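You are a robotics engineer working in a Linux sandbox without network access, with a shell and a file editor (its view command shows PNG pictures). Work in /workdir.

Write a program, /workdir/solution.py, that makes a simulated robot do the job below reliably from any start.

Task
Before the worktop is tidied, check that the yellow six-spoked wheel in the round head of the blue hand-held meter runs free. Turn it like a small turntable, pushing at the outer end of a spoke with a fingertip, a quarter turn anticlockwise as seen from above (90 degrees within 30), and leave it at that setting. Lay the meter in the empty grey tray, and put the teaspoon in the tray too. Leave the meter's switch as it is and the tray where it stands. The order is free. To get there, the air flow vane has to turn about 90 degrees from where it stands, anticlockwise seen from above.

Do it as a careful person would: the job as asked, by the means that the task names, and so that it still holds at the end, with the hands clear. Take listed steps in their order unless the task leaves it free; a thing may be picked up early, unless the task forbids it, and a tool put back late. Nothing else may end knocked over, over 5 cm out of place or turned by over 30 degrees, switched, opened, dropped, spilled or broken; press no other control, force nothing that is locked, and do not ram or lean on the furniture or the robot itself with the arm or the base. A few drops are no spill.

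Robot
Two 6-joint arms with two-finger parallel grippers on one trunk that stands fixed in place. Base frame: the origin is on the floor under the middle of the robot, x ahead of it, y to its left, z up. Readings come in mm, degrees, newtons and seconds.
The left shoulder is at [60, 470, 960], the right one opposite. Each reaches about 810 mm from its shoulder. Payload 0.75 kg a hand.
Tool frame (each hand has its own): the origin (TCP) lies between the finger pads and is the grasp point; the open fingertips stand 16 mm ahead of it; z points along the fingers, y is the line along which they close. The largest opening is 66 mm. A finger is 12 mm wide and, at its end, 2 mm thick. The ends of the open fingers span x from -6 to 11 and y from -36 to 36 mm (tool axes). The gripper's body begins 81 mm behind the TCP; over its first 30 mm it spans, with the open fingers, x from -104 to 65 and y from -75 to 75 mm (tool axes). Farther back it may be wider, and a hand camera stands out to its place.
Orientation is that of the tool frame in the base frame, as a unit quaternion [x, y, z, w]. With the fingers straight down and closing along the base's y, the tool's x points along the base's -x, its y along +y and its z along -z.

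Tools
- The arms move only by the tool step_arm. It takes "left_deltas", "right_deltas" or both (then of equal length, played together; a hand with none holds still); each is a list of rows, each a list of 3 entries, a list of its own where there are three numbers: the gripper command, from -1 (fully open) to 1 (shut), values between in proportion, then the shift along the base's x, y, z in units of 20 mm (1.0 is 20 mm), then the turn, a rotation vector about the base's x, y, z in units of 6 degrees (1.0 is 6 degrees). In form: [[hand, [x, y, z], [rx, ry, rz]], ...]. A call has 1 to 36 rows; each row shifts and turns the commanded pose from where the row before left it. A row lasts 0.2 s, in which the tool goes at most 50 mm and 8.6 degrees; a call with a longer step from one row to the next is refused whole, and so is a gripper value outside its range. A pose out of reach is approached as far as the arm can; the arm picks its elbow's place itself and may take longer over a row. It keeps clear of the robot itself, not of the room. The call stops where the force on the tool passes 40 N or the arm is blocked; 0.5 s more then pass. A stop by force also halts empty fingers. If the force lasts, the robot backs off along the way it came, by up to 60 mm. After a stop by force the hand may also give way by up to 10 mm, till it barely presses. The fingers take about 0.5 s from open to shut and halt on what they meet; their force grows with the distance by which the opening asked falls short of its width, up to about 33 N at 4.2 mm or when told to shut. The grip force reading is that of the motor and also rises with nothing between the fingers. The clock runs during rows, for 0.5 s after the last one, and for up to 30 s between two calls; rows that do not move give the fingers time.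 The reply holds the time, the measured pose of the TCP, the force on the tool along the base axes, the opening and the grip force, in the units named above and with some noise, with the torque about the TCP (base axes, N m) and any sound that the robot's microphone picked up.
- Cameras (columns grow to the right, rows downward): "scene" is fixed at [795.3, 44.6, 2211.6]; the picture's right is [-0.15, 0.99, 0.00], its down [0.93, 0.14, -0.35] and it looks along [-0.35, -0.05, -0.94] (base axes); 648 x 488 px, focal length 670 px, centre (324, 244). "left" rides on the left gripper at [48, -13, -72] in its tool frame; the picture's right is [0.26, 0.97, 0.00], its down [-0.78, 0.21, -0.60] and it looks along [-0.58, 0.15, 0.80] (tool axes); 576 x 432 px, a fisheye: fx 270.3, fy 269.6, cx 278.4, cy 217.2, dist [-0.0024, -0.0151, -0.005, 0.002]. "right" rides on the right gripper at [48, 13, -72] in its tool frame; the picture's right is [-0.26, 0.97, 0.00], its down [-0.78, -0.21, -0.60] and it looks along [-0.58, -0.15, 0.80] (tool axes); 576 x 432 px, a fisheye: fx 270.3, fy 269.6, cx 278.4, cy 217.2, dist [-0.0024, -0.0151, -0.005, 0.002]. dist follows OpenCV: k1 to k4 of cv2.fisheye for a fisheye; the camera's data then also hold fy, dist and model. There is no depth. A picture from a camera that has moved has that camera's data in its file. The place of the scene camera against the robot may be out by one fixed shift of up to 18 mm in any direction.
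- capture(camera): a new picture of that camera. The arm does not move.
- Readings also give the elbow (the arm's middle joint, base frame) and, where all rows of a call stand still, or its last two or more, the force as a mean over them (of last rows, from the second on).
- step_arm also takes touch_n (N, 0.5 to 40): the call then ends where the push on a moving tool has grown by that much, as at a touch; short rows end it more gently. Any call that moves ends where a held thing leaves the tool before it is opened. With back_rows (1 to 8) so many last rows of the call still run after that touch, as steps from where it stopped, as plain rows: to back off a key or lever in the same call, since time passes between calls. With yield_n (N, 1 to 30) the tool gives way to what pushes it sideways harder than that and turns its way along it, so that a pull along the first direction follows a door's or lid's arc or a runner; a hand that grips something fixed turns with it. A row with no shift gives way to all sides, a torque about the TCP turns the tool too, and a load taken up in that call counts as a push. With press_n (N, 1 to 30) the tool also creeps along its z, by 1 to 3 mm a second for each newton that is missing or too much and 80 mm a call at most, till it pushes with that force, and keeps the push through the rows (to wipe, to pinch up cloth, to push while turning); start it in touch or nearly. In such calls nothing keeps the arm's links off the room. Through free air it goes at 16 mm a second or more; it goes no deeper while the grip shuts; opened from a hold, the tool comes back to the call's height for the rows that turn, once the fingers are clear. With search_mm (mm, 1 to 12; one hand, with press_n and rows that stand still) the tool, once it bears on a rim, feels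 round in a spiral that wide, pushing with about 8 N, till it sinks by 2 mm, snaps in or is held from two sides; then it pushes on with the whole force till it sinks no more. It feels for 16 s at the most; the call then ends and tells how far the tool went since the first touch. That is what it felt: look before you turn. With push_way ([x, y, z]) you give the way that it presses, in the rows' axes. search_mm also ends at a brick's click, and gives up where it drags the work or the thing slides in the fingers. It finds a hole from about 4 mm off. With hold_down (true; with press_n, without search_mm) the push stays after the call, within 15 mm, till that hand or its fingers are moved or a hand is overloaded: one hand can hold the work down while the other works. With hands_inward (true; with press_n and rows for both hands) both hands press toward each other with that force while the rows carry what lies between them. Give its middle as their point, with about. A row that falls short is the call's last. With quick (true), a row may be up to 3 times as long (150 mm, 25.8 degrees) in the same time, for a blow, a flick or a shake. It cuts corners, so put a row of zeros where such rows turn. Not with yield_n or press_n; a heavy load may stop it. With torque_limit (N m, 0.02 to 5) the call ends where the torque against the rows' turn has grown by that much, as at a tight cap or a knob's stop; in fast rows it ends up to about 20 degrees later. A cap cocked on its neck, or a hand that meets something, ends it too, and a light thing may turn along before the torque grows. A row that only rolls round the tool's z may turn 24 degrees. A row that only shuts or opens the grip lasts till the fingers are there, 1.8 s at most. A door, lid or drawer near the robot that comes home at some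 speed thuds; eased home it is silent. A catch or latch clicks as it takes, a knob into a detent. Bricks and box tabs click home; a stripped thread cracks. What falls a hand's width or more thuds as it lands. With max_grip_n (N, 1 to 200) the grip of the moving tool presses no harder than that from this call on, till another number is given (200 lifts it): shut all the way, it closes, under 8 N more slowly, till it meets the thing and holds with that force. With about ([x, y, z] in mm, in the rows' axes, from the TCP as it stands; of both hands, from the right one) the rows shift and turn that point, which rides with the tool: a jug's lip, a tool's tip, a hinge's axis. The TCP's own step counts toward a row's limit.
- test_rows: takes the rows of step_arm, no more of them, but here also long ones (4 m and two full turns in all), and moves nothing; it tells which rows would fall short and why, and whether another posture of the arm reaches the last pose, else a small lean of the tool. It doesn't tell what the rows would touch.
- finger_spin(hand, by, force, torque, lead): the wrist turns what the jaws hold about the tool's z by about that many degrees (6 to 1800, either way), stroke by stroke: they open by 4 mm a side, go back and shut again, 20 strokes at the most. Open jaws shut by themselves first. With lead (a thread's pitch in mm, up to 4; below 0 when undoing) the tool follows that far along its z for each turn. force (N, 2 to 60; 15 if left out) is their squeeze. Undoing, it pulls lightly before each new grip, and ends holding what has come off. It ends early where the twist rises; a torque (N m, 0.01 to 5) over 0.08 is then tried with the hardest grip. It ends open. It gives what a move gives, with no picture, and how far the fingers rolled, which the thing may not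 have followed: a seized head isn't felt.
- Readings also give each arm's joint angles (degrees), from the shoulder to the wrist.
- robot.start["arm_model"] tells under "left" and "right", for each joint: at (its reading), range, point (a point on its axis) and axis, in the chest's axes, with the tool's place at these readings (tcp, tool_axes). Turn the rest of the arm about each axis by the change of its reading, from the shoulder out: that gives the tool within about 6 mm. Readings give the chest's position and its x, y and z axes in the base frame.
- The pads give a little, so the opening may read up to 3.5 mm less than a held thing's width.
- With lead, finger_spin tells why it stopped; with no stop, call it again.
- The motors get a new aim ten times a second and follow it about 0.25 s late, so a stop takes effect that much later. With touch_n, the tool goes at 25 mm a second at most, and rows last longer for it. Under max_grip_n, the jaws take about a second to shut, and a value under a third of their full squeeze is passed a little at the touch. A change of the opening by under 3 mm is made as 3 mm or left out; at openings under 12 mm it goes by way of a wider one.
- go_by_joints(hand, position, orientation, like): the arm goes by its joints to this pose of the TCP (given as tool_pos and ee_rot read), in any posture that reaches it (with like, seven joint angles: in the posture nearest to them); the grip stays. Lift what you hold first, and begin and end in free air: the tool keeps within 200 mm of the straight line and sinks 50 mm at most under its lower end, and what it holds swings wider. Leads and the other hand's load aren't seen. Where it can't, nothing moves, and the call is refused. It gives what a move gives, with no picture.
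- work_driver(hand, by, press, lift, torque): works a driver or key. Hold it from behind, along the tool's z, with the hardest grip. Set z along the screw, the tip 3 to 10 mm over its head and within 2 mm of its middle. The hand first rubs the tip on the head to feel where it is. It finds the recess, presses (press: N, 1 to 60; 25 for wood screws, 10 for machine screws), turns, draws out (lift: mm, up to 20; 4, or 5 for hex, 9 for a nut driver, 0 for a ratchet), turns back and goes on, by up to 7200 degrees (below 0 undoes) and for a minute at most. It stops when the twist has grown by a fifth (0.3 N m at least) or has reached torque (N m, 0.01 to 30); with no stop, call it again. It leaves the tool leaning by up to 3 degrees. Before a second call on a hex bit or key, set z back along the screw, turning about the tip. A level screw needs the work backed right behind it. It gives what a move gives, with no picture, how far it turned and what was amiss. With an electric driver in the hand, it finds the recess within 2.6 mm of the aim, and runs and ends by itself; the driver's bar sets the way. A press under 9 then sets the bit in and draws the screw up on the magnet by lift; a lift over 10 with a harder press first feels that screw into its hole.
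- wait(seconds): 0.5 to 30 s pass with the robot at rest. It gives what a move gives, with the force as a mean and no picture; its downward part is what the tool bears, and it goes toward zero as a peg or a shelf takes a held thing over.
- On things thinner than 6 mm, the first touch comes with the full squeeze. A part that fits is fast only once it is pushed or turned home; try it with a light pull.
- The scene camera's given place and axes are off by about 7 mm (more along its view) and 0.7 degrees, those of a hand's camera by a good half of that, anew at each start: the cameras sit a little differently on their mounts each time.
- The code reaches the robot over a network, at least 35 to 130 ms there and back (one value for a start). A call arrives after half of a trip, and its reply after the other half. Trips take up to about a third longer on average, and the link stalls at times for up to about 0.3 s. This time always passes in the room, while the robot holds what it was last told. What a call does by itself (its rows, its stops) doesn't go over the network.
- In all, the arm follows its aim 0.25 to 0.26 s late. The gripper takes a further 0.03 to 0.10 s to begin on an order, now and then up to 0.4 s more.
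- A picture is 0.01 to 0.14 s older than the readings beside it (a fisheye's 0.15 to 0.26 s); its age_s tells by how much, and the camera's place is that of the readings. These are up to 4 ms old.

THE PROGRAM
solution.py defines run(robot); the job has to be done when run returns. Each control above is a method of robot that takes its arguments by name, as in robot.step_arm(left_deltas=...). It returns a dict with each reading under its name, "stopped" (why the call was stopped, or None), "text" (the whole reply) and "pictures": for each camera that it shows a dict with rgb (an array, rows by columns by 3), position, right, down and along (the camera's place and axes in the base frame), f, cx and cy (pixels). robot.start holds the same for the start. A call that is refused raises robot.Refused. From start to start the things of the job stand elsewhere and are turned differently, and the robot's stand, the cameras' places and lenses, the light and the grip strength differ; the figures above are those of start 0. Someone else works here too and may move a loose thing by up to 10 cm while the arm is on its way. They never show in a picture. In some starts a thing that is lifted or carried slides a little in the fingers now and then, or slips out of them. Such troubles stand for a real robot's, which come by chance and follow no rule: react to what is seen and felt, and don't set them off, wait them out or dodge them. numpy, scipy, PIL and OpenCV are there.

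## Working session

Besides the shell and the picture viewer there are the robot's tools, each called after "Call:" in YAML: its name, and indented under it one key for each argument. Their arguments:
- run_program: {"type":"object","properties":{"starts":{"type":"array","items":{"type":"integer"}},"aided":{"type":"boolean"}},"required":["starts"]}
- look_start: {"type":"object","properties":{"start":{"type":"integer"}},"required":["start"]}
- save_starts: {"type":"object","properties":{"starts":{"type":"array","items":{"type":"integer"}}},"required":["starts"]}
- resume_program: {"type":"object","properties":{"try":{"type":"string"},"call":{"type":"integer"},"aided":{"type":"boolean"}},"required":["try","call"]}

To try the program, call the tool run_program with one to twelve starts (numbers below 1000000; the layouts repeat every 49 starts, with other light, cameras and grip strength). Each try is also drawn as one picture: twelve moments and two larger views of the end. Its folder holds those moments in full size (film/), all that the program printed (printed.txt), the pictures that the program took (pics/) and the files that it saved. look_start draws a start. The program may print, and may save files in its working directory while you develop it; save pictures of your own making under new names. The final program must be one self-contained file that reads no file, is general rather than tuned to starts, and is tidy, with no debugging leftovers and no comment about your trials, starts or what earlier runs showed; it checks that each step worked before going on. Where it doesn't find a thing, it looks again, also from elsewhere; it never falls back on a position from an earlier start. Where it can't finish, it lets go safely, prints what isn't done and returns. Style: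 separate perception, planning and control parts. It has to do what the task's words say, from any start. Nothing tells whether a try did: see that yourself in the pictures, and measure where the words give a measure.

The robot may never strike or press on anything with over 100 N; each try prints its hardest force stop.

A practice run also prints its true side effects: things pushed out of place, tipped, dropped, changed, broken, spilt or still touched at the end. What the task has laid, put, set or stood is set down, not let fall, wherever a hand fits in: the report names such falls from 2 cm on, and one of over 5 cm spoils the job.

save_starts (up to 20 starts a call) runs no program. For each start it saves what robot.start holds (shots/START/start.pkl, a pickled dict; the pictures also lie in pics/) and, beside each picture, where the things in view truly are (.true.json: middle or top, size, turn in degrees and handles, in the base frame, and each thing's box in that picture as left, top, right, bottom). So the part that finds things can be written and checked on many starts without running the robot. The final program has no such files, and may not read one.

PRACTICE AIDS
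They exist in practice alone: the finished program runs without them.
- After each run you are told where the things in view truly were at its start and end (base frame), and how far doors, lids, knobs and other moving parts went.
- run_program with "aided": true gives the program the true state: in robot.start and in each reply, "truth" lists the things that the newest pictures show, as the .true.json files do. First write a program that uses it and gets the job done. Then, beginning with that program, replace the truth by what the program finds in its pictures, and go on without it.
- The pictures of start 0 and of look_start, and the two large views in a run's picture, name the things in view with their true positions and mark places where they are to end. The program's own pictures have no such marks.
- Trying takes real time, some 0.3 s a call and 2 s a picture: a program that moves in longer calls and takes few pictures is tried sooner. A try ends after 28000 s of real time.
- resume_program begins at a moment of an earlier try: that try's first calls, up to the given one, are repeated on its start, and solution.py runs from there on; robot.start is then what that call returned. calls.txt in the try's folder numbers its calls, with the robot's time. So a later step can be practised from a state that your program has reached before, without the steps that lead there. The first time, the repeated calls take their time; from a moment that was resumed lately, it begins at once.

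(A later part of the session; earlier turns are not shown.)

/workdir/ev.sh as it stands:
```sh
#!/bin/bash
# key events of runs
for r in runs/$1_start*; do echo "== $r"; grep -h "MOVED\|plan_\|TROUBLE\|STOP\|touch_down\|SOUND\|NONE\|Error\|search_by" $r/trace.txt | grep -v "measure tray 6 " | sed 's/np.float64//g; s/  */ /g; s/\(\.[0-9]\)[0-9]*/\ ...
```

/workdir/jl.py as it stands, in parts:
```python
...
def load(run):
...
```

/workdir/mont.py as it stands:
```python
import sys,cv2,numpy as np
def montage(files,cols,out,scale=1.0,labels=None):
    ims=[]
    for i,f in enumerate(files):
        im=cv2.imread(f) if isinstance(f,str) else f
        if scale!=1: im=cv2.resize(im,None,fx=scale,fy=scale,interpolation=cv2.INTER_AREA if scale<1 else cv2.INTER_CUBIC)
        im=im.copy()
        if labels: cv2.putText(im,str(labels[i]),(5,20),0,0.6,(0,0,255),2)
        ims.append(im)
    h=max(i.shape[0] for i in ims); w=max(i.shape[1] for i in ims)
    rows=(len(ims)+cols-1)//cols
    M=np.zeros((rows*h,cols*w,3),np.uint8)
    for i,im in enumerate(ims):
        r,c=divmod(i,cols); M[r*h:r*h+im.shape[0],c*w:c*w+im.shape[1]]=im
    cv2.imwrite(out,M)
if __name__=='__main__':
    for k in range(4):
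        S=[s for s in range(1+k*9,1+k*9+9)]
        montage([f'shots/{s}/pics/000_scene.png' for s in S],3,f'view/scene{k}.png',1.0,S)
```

Call:
run_program:
  starts: [8,12,13,25,7]
  aided: true

```text
start 8: the program ran to its end; ended at 206 s after 146 calls; force stops 0; side effects: none; picture: runs/017_start8/film.png
truly, at the start (base frame, mm): air flow vane middle [328.0, 148.0, 925.0], turned to -0.0 degrees (shut 0.0, open 360.0); air flow meter middle [385.0, 170.0, 929.0], turned 111.0 degrees; door kit tray top [484.0, -71.0, 918.0], turned 96.0 degrees; teaspoon middle [453.0, -291.0, 922.0], turned 162.0 degrees; air flow meter switch middle [441.0, 192.0, 956.0], turned to -0.0 degrees (shut 0.0, open 50.0); door kit tray middle [484.0, -71.0, 935.0], turned 96.0 degrees; second wood screw middle [650.0, 110.0, 973.0], slid to -0.0 (shut 0.0, open 20.0); fixing rail middle [650.0, 110.0, 938.0], turned -90.0 degrees; third wood screw middle [650.0, 10.0, 953.0], slid to 20.5 (shut 0.0, open 20.0); first panel cam middle [635.0, -220.0, 933.0], turned to 0.0 degrees (shut 0.0, open 180.0); oak knob middle [605.0, 310.0, 929.0], turned -90.0 degrees
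truly, at the end (base frame, mm): air flow vane middle [469.0, -131.0, 929.0], turned to 91.4 degrees (shut 0.0, open 360.0); air flow meter middle [468.0, -70.0, 933.0], turned -180.0 degrees; door kit tray top [479.0, -71.0, 918.0], turned 96.0 degrees; teaspoon middle [536.0, -74.0, 926.0], turned -95.0 degrees
truly, parts that move: air flow vane turns from 0 (shut) to 360 (open) degrees: -0 at the start, -0 to 91.4 on the way, 91.4 at the end; air flow meter switch turns from 0 (shut) to 50 (open) degrees: -0 at the start, -0 to -0 on the way, -0 at the end; second wood screw slides from 0 (shut) to 20 (open) mm: -0 at the start, -0 to -0 on the way, -0 at the end; third wood screw slides from 0 (shut) to 20 (open) mm: 20.5 at the start, 20.5 to 20.5 on the way, 20.5 at the end; first panel cam turns from 0 (shut) to 180 (open) degrees: 0 at the start, 0 to 0 on the way, 0 at the end; driver battery release key turns from 0 (shut) to 14 (open) degrees: -0 at the start, -0 to -0 on the way, -0 at the end; first standing dowel slides from 0 (shut) to 11 (open) mm: 0 at the start, 0 to 0 on the way, 0 at the end; first wood screw slides from 0 (shut) to 20 (open) mm: -0 at the start, -0 to -0 on the way, -0 at the end
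t 206 calls 146 wheel 91.1

start 12: the program ran to its end; ended at 280 s after 190 calls; force stops 0; side effects: none; picture: runs/017_start12/film.png
truly, at the start (base frame, mm): air flow vane middle [458.0, 246.0, 925.0], turned to -0.0 degrees (shut 0.0, open 360.0); air flow meter middle [483.0, 190.0, 929.0], turned 24.0 degrees; door kit tray top [473.0, -78.0, 918.0], turned -96.0 degrees; teaspoon middle [461.0, -405.0, 922.0], turned 34.0 degrees; door kit tray middle [473.0, -78.0, 935.0], turned -96.0 degrees; air flow meter switch middle [508.0, 135.0, 956.0], turned to -0.0 degrees (shut 0.0, open 50.0); second wood screw middle [650.0, -40.0, 973.0], slid to -0.0 (shut 0.0, open 20.0); screw carton middle [650.0, 600.0, 942.0], turned -82.0 degrees; fixing rail middle [650.0, -40.0, 938.0], turned -90.0 degrees; cabinet leg middle [630.0, 480.0, 955.0], turned -90.0 degrees
truly, at the end (base frame, mm): air flow vane middle [462.0, -142.0, 929.0], turned to 90.3 degrees (shut 0.0, open 360.0); air flow meter middle [468.0, -81.0, 933.0], turned 174.0 degrees; door kit tray top [474.0, -79.0, 918.0], turned -96.0 degrees; teaspoon middle [524.0, -97.0, 926.0], turned 83.0 degrees; cabinet leg middle [630.0, 480.0, 955.0], turned -90.0 degrees; second panel cam middle [635.0, -490.0, 933.0], turned to 0.0 degrees (shut 0.0, open 180.0)
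truly, parts that move: air flow vane turns from 0 (shut) to 360 (open) degrees: -0 at the start, -2.5 to 90.3 on the way, 90.3 at the end; air flow meter switch turns from 0 (shut) to 50 (open) degrees: -0 at the start, -0 to -0 on the way, -0 at the end; second wood screw slides from 0 (shut) to 20 (open) mm: -0 at the start, -0 to -0 on the way, -0 at the end; second panel cam turns from 0 (shut) to 180 (open) degrees: 0 at the start, 0 to 0 on the way, 0 at the end; driver battery release key turns from 0 (shut) to 14 (open) degrees: -0 at the start, -0 to -0 on the way, -0 at the end; driver chuck turns from 0 (shut) to 360 (open) degrees: -0 at the start, -0 to -0 on the way, -0 at the end; first wood screw slides from 0 (shut) to 20 (open) mm: -0 at the start, -0 to -0 on the way, -0 at the end; cordless driver trigger slides from 0 (shut) to 7 (open) mm: -0 at the start, -0 to -0 on the way, -0 at the end
t 280 calls 190 wheel 89.8

start 13: the program ran to its end; ended at 206 s after 137 calls; force stops 0; side effects: none; picture: runs/017_start13/film.png
truly, at the start (base frame, mm): air flow vane middle [427.0, 201.0, 925.0], turned to -0.0 degrees (shut 0.0, open 360.0); air flow meter middle [419.0, 140.0, 929.0], turned -7.0 degrees; door kit tray top [396.0, -104.0, 918.0], turned 77.0 degrees; teaspoon middle [375.0, -331.0, 922.0], turned 59.0 degrees; door kit tray middle [396.0, -104.0, 935.0], turned 77.0 degrees; air flow meter switch middle [412.0, 81.0, 956.0], turned to -0.0 degrees (shut 0.0, open 50.0); cabinet leg middle [630.0, 580.0, 955.0], turned -90.0 degrees; screw carton middle [650.0, 700.0, 942.0], turned -82.0 degrees; third wood screw middle [650.0, -40.0, 953.0], slid to 20.5 (shut 0.0, open 20.0); first panel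 cam middle [635.0, -270.0, 933.0], turned to 0.0 degrees (shut 0.0, open 180.0); battery pack middle [658.0, 421.0, 951.0], turned -85.0 degrees; second wood screw middle [650.0, 60.0, 973.0], slid to -0.0 (shut 0.0, open 20.0)
truly, at the end (base frame, mm): air flow vane middle [403.0, -47.0, 929.0], turned to 96.7 degrees (shut 0.0, open 360.0); air flow meter middle [379.0, -104.0, 933.0], turned -23.0 degrees; door kit tray top [391.0, -104.0, 918.0], turned 77.0 degrees; teaspoon middle [428.0, -136.0, 926.0], turned -103.0 degrees; moisture meter switch middle [647.0, -626.0, 956.0], turned to -0.0 degrees (shut 0.0, open 50.0)
truly, parts that move: air flow vane turns from 0 (shut) to 360 (open) degrees: -0 at the start, -1.9 to 96.7 on the way, 96.7 at the end; air flow meter switch turns from 0 (shut) to 50 (open) degrees: -0 at the start, -0 to -0 on the way, -0 at the end; third wood screw slides from 0 (shut) to 20 (open) mm: 20.5 at the start, 20.5 to 20.5 on the way, 20.5 at the end; first panel cam turns from 0 (shut) to 180 (open) degrees: 0 at the start, 0 to 0 on the way, 0 at the end; second wood screw slides from 0 (shut) to 20 (open) mm: -0 at the start, -0 to -0 on the way, -0 at the end; moisture meter switch turns from 0 (shut) to 50 (open) degrees: -0 at the start, -0 to -0 on the way, -0 at the end; first wood screw slides from 0 (shut) to 20 (open) mm: -0 at the start, -0 to -0 on the way, -0 at the end; driver battery release key turns from 0 (shut) to 14 (open) degrees: -0 at the start, -0 to -0 on the way, -0 at the end
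t 206 calls 137 wheel 96.7

start 25: the program ran to its end; ended at 350 s after 246 calls; force stops 0; side effects: teaspoon was dropped, not set down; picture: runs/017_start25/film.png
truly, at the start (base frame, mm): air flow vane middle [574.0, 316.0, 925.0], turned to -0.0 degrees (shut 0.0, open 360.0); air flow meter middle [514.0, 328.0, 929.0], turned -102.0 degrees; door kit tray top [509.0, 83.0, 918.0], turned -120.0 degrees; teaspoon middle [577.0, -228.0, 922.0], turned -112.0 degrees; door kit tray middle [509.0, 83.0, 935.0], turned -120.0 degrees; first panel cam middle [685.0, -120.0, 933.0], turned to 0.0 degrees (shut 0.0, open 180.0); cabinet leg middle [680.0, 730.0, 955.0], turned -90.0 degrees
truly, at the end (base frame, mm): air flow vane middle [516.0, 15.0, 929.0], turned to 92.9 degrees (shut 0.0, open 360.0); air flow meter middle [536.0, 73.0, 933.0], turned 161.0 degrees; door kit tray top [509.0, 83.0, 918.0], turned -120.0 degrees; teaspoon middle [464.0, 108.0, 926.0], turned -128.0 degrees
truly, parts that move: air flow vane turns from 0 (shut) to 360 (open) degrees: -0 at the start, -3 to 92.9 on the way, 92.9 at the end; first panel cam turns from 0 (shut) to 180 (open) degrees: 0 at the start, 0 to 0 on the way, 0 at the end; air flow meter switch turns from 0 (shut) to 50 (open) degrees: -0 at the start, -0 to -0 on the way, -0 at the end; first wood screw slides from 0 (shut) to 20 (open) mm: -0 at the start, -0 to -0 on the way, -0 at the end; driver battery release key turns from 0 (shut) to 14 (open) degrees: -0 at the start, -0 to -0 on the way, -0 at the end; cordless driver trigger slides from 0 (shut) to 7 (open) mm: -0 at the start, -0 to -0 on the way, -0 at the end; driver chuck turns from 0 (shut) to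 360 (open) degrees: -0 at the start, -0 to -0 on the way, -0 at the end; second wood screw slides from 0 (shut) to 20 (open) mm: -0 at the start, -0 to -0 on the way, -0 at the end
Trouble: the teaspoon is not in the fingers.
Trouble: the teaspoon is not where it seemed to be.
Trouble: the teaspoon is not where it seemed to be.
t 350 calls 246 wheel 93.1

start 7: the program ran to its end; ended at 290 s after 190 calls; force stops 0; side effects: none; picture: runs/017_start7/film.png
truly, at the start (base frame, mm): air flow vane middle [513.0, 240.0, 925.0], turned to -0.0 degrees (shut 0.0, open 360.0); air flow meter middle [453.0, 231.0, 929.0], turned -82.0 degrees; door kit tray top [475.0, -104.0, 918.0], turned -91.0 degrees; teaspoon middle [398.0, -342.0, 922.0], turned -63.0 degrees; air flow meter switch middle [393.0, 222.0, 956.0], turned to -0.0 degrees (shut 0.0, open 50.0); door kit tray middle [475.0, -104.0, 935.0], turned -91.0 degrees; oak knob middle [605.0, 260.0, 929.0], turned -90.0 degrees; first wood screw middle [650.0, 160.0, 973.0], slid to -0.0 (shut 0.0, open 20.0); second wood screw middle [650.0, 60.0, 973.0], slid to -0.0 (shut 0.0, open 20.0); fixing rail middle [650.0, 60.0, 938.0], turned -90.0 degrees; third wood screw middle [650.0, -40.0, 953.0], slid to 20.5 (shut 0.0, open 20.0); driver battery release key middle [661.0, 363.0, 951.0], turned to -0.0 degrees (shut 0.0, open 14.0)
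truly, at the end (base frame, mm): air flow vane middle [461.0, -37.0, 929.0], turned to 93.9 degrees (shut 0.0, open 360.0); air flow meter middle [462.0, -98.0, 933.0], turned 1.0 degrees; door kit tray top [473.0, -105.0, 918.0], turned -90.0 degrees; teaspoon middle [523.0, -94.0, 926.0], turned 89.0 degrees; moisture meter switch middle [647.0, -626.0, 956.0], turned to -0.0 degrees (shut 0.0, open 50.0)
truly, parts that move: air flow vane turns from 0 (shut) to 360 (open) degrees: -0 at the start, -11.7 to 93.9 on the way, 93.9 at the end; air flow meter switch turns from 0 (shut) to 50 (open) degrees: -0 at the start, -0 to -0 on the way, -0 at the end; first wood screw slides from 0 (shut) to 20 (open) mm: -0 at the start, -0 to -0 on the way, -0 at the end; second wood screw slides from 0 (shut) to 20 (open) mm: -0 at the start, -0 to -0 on the way, -0 at the end; third wood screw slides from 0 (shut) to 20 (open) mm: 20.5 at the start, 20.5 to 20.5 on the way, 20.5 at the end; driver battery release key turns from 0 (shut) to 14 (open) degrees: -0 at the start, -0 to -0 on the way, -0 at the end; cordless driver trigger slides from 0 (shut) to 7 (open) mm: -0 at the start, -0 to -0 on the way, -0 at the end; driver chuck turns from 0 (shut) to 360 (open) degrees: -0 at the start, -0 to -0 on the way, -0 at the end
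t 290 calls 190 wheel 93.5
```

```bash
cd /workdir && ./ev.sh 017 130 | grep -v plan_stroke; n=$(grep -n "stow teaspoon" runs/017_start25/trace.txt | head -1 | cut -d: -f1); sed -n "$n,999p" runs/017_start25/trace.txt | sed 's/np.float64//g; s/ measure//; s/  */ /g' | cut -c1-150
```

```text
== runs/017_start12
 69.7 #50 plan_carry left 0.0 hold [-12. -0. 23.] y0 p-0 place [380. 175. 915.] y-100 t0.0 rel [242.2 117.9 0. ] y176 t0.0
120.6 #84 touch_down [-0.1 -0.1 -0.9] F[-4.6 4.6 8.2] slack 144
143.0 #96 plan_carry left 0.0 hold [-32.8 -0. 21.6] y0 p-27 place [462.1 -75.6 918. ] y-96 t0.0 rel [ 4. 12. 3.] y180 t0.0
191.7 #128 touch_down [-1. -0.9 6.4] F[-11.4 14.8 -5.7] slack 25
196.1 #131 MOVED air flow meter [ 3. -1. 0.]
213.5 #140 plan_carry right 0.6 hold [-29.4 -0. 17.5] y180 p12 place [514.8 -92.7 918. ] y82 t0.0 rel [ 0. -42. 3.] y0 t0.0
239.2 #159 touch_down [-0.2 -0.8 0.4] F[-7.5 -1.2 10.3] slack 231
241.2 #160 MOVED teaspoon [ 2. -3. 0.]
265.1 #180 touch_down [-0.1 -0.6 1.3] F[-11.1 -7. -0.2] slack 41
== runs/017_start13
 70.9 #50 plan_carry left 0.2 hold [16.8 0. 21.6] y180 p-27 place [ 380.8 -105.4 918. ] y69 t0.0 rel [-0. 18. 3.] y-8 t0.0
 98.9 #64 MOVED air flow meter [-2. 0. 0.]
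118.8 #80 touch_down [ 1.8 -0.6 8.4] F[-9.6 14.7 -2.1] slack 34
123.1 #83 MOVED air flow meter [ 2. -1. 0.]
140.5 #92 plan_carry right 0.8 hold [-11. -0. 16.] y180 p-0 place [ 433.5 -142.2 918. ] y-103 t0.0 rel [-20. -42. 3.] y180 t0.0
162.3 #108 touch_down [-0.3 0.6 -0.4] F[-8.4 -6. 9.8] slack 228
164.5 #109 MOVED teaspoon [-4. 3. 0.]
188.2 #127 touch_down [-0.2 -0.2 0.9] F[-13.4 -11.5 1.7] slack 66
190.1 #129 MOVED air flow meter [-5. 0. 0.]
190.1 #129 MOVED door kit tray [-5. 0. 0.]
== runs/017_start25
107.0 #82 plan_carry left 0.0 hold [-23.7 -0. 25. ] y180 p20 place [530.3 72.2 918. ] y-112 t0.0 rel [ 0. 18. 3.] y8 t0.0
130.2 #96 MOVED air flow meter [1. 2. 0.]
153.9 #114 touch_down [ 0.8 -1.4 3.7] F[-3.7 3.1 1.3] slack 32
176.2 #127 plan_carry right 0.0 hold [-13.3 -0. 18. ] y0 p20 place [405. -75. 915.] y-80 t0.0 rel [190.1 -24.7 0. ] y38 t0.0
199.7 #144 touch_down [-1.1 -0.1 -0.7] F[-21.9 -8.9 -1.8] slack 46
223.2 #162 touch_down [-0.7 2.3 -2. ] F[-5.9 -4.2 4.3] slack 92
244.4 #175 plan_carry left 0.2 hold [-31.7 -0. 18. ] y180 p20 place [479.8 100.6 918. ] y-118 t0.0 rel [ 0. -42. 3.] y0 t0.0
275.7 #197 touch_down [ 0.7 1.1 -1. ] F[-10.7 18.8 2.5] slack 32
277.9 #198 MOVED teaspoon [2. 0. 0.]
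300.5 #217 touch_down [ 0.3 -1.9 -3.4] F[-12. 8. 1.8] slack 40
300.5 #218 TROUBLE the teaspoon is not in the fingers
308.6 #220 MOVED teaspoon [-11. 11. -84.]
308.6 #221 search teaspoon 0.2 NONE TRUE [464. 108. 926.] -128 t18
308.6 #221 search_by_hand teaspoon
314.5 #224 search teaspoon 0.1 NONE TRUE [464. 108. 926.] -128 t18
317.6 #226 measure teaspoon 30 0.1 NONE TRUE [464. 108. 926.] -128 t18
317.6 #226 search teaspoon 0.1 NONE TRUE [464. 108. 926.] -128 t18
319.4 #228 measure teaspoon 30 0.2 NONE TRUE [464. 108. 926.] -128 t18
319.4 #228 search teaspoon 0.1 NONE TRUE [464. 108. 926.] -128 t18
319.4 #228 TROUBLE the teaspoon is not where it seemed to be
323.4 #230 search teaspoon 0.1 NONE TRUE [464. 108. 926.] -128 t18
323.4 #230 search_by_hand teaspoon
329.3 #233 search teaspoon 0.1 NONE TRUE [464. 108. 926.] -128 t18
332.4 #235 measure teaspoon 30 0.1 NONE TRUE [464. 108. 926.] -128 t18
332.4 #235 search teaspoon 0.1 NONE TRUE [464. 108. 926.] -128 t18
334.1 #237 measure teaspoon 30 0.1 NONE TRUE [464. 108. 926.] -128 t18
334.1 #237 search teaspoon 0.1 NONE TRUE [464. 108. 926.] -128 t18
334.1 #237 TROUBLE the teaspoon is not where it seemed to be
338.1 #239 search teaspoon 0.2 NONE TRUE [464. 108. 926.] -128 t18
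338.1 #239 search_by_hand teaspoon
344.0 #242 search teaspoon 0.1 NONE TRUE [464. 108. 926.] -128 t18
== runs/017_start7
 74.8 #53 plan_carry left 0.1 hold [-12. -0. 23.] y0 p-0 place [405. 125. 915.] y60 t0.0 rel [224.9 72.8 0. ] y-30 t0.0
104.3 #70 measure meter 4 [32 3 2 8] 0.4 NONE TRUE [453. 231. 983.] 8 t0 w93.9
104.3 #70 measure meter 12 0.3 [27 7 2 2] 0.3 NONE TRUE [453. 231. 983.] 8 t0 w93.9
122.8 #83 touch_down [0.2 0.5 0.2] F[-5.7 3.9 3.6] slack 92
145.2 #96 plan_carry right 0.2 hold [-27.6 -0. 25.1] y180 p34 place [ 493.5 -104. 918. ] y90 t0.0 rel [ -4. -18. 3.] y-0 t0.0
186.7 #122 measure meter 4 [12 0 7 8] 0.4 NONE TRUE [498. -98. 975.] 90 t2 w93.9
186.7 #122 measure meter 12 0.1 [ 0 1 12 0] 0.1 NONE TRUE [498. -98. 975.] 90 t2 w93.9
188.9 #124 measure meter 4 [13 0 7 8] 0.4 NONE TRUE [467. -99. 987.] 91 t0 w93.9
188.9 #124 measure meter 12 0.1 [ 3 0 9 11] 0.2 NONE TRUE [467. -99. 987.] 91 t0 w93.9
203.7 #135 touch_down [0.9 1.1 3.3] F[-0.7 -2.5 5. ] slack 118
203.7 #136 measure meter 4 [13 0 0 0] 0.3 NONE TRUE [465. -97. 933.] 90 t0 w93.9
203.7 #136 measure meter 12 0.1 [1 1 7 0] 0.0 NONE TRUE [465. -97. 933.] 90 t0 w93.9
223.3 #147 plan_carry right 0.8 hold [-22.2 -0. 15.8] y0 p-12 place [522.3 -93.5 918. ] y93 t0.0 rel [ -0. -42. 3.] y-0 t0.0
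246.1 #163 touch_down [ 0.3 -0.6 1.8] F[-7.7 -2.3 12.9] slack 219
271.4 #180 touch_down [1.2 1. 3.2] F[-6.3 -3.8 2.3] slack 38
273.4 #182 MOVED air flow meter [-3. -1. 0.]
273.4 #182 MOVED door kit tray [-2. -1. 0.]
== runs/017_start8
 67.6 #47 plan_carry left 0.2 hold [-32.8 -0. 21.6] y0 p-27 place [462.4 -70. 918. ] y-92 t0.0 rel [ 0. 18. 3.] y172 t0.0
119.2 #86 touch_down [ 0.6 -0.3 7. ] F[-19.6 21.6 -3.2] slack 34
142.4 #99 plan_carry right 0.6 hold [-13.3 -0. 18. ] y0 p20 place [ 520.6 -100.3 918. ] y-97 t0.0 rel [-20. -42. 3.] y172 t0.0
161.5 #113 touch_down [ 0.2 -0. 4.2] F[-4.9 -2.9 9.9] slack 188
163.5 #114 MOVED teaspoon [-1. -4. 0.]
190.2 #136 touch_down [0.9 1.7 0.8] F[-9.8 -8.7 0.9] slack 37
192.1 #138 MOVED air flow meter [-5. 0. 0.]
192.1 #138 MOVED door kit tray [-5. 0. 0.]
170.4 #124 stow teaspoon
176.2 #127 teaspoon 30 0.99 [ 589.2 -231.3 915. ] y-111 t0.0 TRUE [ 577. -228. 922.] -112 t0
176.2 #127 plan_carry right 0.09 hold [-13.3 -0. 18. ] y0 p20 place [405. -75. 915.] y-80 t0.0 rel [190.1 -24.7 0. ] y38 t0.0
176.2 #127 pick right teaspoon 
183.1 #130 teaspoon 30 0.48 [ 583.7 -225.2 915. ] y-113 t0.0 TRUE [ 577. -228. 922.] -112 t0
187.2 #133 teaspoon 6 0.51 [ 580.5 -222.2 915. ] y-111 t0.0 TRUE [ 577. -228. 922.] -112 t0
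188.6 #135 teaspoon 6 0.47 [ 581. -220.8 915. ] y-112 t0.0 TRUE [ 577. -228. 922.] -112 t0
193.7 #139 lower False [19.9 19. 11.5 7.8 1.8]
199.7 #144 lower True [39.8 29.5 23.1 22.9 22.8 23.3]
199.7 #144 touch_down [-1.1 -0.1 -0.7] F[-21.9 -8.9 -1.8] slack 46
201.7 #146 check_hold gap 6.0 hold [-13.3 -0. 18. ] y0 p20.0 thing [ 578.7 -221.4 913.4] y-111 t0.2 slack 46
201.7 #146 carry_to right 
203.9 #148 check_hold gap 6.0 hold [-13.3 -0. 18. ] y0 p20.0 thing [ 582.7 -220.1 974.1] y-111 t4.8 slack 35
208.2 #150 set_down right 
215.8 #156 lower False [42. 28.4 21.8 17.3 11.5 4. 0.9]
223.2 #162 lower True [38.9 32.9 26.3 22.3 22. 21.9 22. ]
223.2 #162 touch_down [-0.7 2.3 -2. ] F[-5.9 -4.2 4.3] slack 92
223.2 #163 check_hold gap 6.0 hold [-13.3 -0. 18. ] y0 p20.0 thing [404.4 -72.3 912.7] y-80 t1.3 slack 92
234.6 #170 teaspoon 30 1.0 [419. -76.6 915. ] y-79 t0.0 TRUE [406. -81. 922.] -80 t0
234.6 #170 survey
238.3 #172 search teaspoon 0.84 [407.4 -85.3 915. ] y-79 t0.0 TRUE [406. -81. 922.] -80 t0
238.3 #172 stow teaspoon
244.4 #175 teaspoon 30 1.0 [419. -76.5 915. ] y-78 t0.0 TRUE [406. -81. 922.] -80 t0
244.4 #175 plan_carry left 0.20 hold [-31.7 -0. 18. ] y180 p20 place [479.8 100.6 918. ] y-118 t0.0 rel [ 0. -42. 3.] y0 t0.0
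248.2 #176 check_tray left
253.4 #179 tray 30 0.42 [ 0 24 12 48] 0.92 [514.4 82.3 910.7] y-118 t1.3 TRUE [509. 83. 935.] -120 t0
253.4 #179 meter 30 0.71 [40 51 38 16] 0.94 [542.2 73.3 923.3] y-108 t1.4 spoke 3.1 TRUE [536. 73. 933.] -109 t0 w92.9
253.4 #179 pick left teaspoon 
258.0 #182 teaspoon 30 0.84 [409.8 -80. 915. ] y-80 t0.0 TRUE [406. -81. 922.] -80 t0
261.8 #185 teaspoon 6 0.52 [409. -80.4 915. ] y-78 t0.0 TRUE [406. -81. 922.] -80 t0
263.2 #187 teaspoon 6 0.48 [408.7 -78.4 915. ] y-79 t0.0 TRUE [406. -81. 922.] -80 t0
269.5 #192 lower False [19. 21.9 16.2 10.5 4.3 -1.6]
275.7 #197 lower True [36.4 32.5 27.3 22.9 22.9 23. ]
275.7 #197 touch_down [ 0.7 1.1 -1. ] F[-10.7 18.8 2.5] slack 32
277.9 #198 MOVED teaspoon [2. 0. 0.]
277.9 #199 check_hold gap 6.8 hold [-31.7 -0. 18. ] y180 p20.0 thing [412.2 -77. 912.7] y-79 t10.1 slack 33
277.9 #199 carry_to left 
280.1 #201 check_hold gap 6.8 hold [-31.7 -0. 18. ] y180 p20.0 thing [419.6 -79. 973.8] y-79 t24.0 slack 36
284.0 #204 check_hold gap 6.8 hold [-31.7 -0. 18. ] y180 p20.0 thing [482.1 99.5 972.5] y-118 t7.7 slack 38
284.0 #204 tray 6 [ 0 13 0 0] 0.52 NONE TRUE [509. 83. 935.] -120 t0
284.0 #204 set_down left 
293.0 #211 lower False [40.1 25.8 19.9 14.6 12.4 6.7 3.3 -0.4]
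300.5 #217 lower True [37.6 34.2 29. 21.9 20.4 20.3 20.6]
300.5 #217 touch_down [ 0.3 -1.9 -3.4] F[-12. 8. 1.8] slack 40
300.5 #218 TROUBLE the teaspoon is not in the fingers
302.8 #219 survey
308.6 #220 MOVED teaspoon [-11. 11. -84.]
308.6 #221 search teaspoon 0.2 NONE TRUE [464. 108. 926.] -128 t18
308.6 #221 stow teaspoon
308.6 #221 search_by_hand teaspoon
314.5 #224 search teaspoon 0.18 NONE TRUE [464. 108. 926.] -128 t18
314.5 #224 search teaspoon 0.42 [605.8 160.3 915. ] y-26 t0.0 TRUE [464. 108. 926.] -128 t18
317.6 #226 teaspoon 30 0.19 NONE TRUE [464. 108. 926.] -128 t18
317.6 #226 search teaspoon 0.18 NONE TRUE [464. 108. 926.] -128 t18
319.4 #228 teaspoon 30 0.2 NONE TRUE [464. 108. 926.] -128 t18
319.4 #228 search teaspoon 0.18 NONE TRUE [464. 108. 926.] -128 t18
319.4 #228 TROUBLE the teaspoon is not where it seemed to be
319.4 #228 survey
323.4 #230 search teaspoon 0.18 NONE TRUE [464. 108. 926.] -128 t18
323.4 #230 stow teaspoon
323.4 #230 search_by_hand teaspoon
329.3 #233 search teaspoon 0.18 NONE TRUE [464. 108. 926.] -128 t18
329.3 #233 search teaspoon 0.42 [606.3 159. 915. ] y-24 t0.0 TRUE [464. 108. 926.] -128 t18
332.4 #235 teaspoon 30 0.19 NONE TRUE [464. 108. 926.] -128 t18
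332.4 #235 search teaspoon 0.18 NONE TRUE [464. 108. 926.] -128 t18
334.1 #237 teaspoon 30 0.18 NONE TRUE [464. 108. 926.] -128 t18
334.1 #237 search teaspoon 0.17 NONE TRUE [464. 108. 926.] -128 t18
334.1 #237 TROUBLE the teaspoon is not where it seemed to be
334.1 #237 survey
338.1 #239 search teaspoon 0.21 NONE TRUE [464. 108. 926.] -128 t18
338.1 #239 stow teaspoon
338.1 #239 search_by_hand teaspoon
344.0 #242 search teaspoon 0.19 NONE TRUE [464. 108. 926.] -128 t18
344.0 #242 search teaspoon 0.42 [486.4 160.7 915. ] y62 t0.0 TRUE [464. 108. 926.] -128 t18
346.6 #244 teaspoon 30 0.43 [487.4 162.1 915. ] y62 t0.0 TRUE [464. 108. 926.] -128 t18
346.6 #244 survey
```

```bash
cd /workdir && python - <<'E'
import pickle,glob
st,M=pickle.load(open('runs/017_start25/mov.pkl','rb'))
print([(m['n'],m['finger_gap']) for m in M if 196<=m['n']<=221])
for r in sorted(glob.glob('runs/01[1-7]*/mov.pkl')):
    st,M=pickle.load(open(r,'rb'))
    g=sorted({m['finger_gap'] for m in M if m['rows'][-1][0]==1 and m['finger_gap']<15})
    print(r[5:16],g)
E
python lp.py 017_start25:t204,s226,s244,s187
```

```text
[(196, 30.6), (197, 30.5), (198, 6.8), (200, 6.8), (202, 6.8), (203, 6.8), (205, 6.7), (206, 6.7), (207, 6.7), (208, 6.7), (209, 6.7), (210, 6.7), (211, 6.7), (212, 6.7), (213, 6.7), (214, 6.7), (215, 1.5), (216, 1.5), (217, 1.5), (219, 1.5), (220, 66.0)]
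015_start13 [5.8]
015_start6/ [6.2]
017_start12 [6.8, 7.0]
017_start13 [5.8]
017_start25 [1.5, 6.0, 6.7, 6.8]
017_start7/ [6.1]
017_start8/ [6.2]
```

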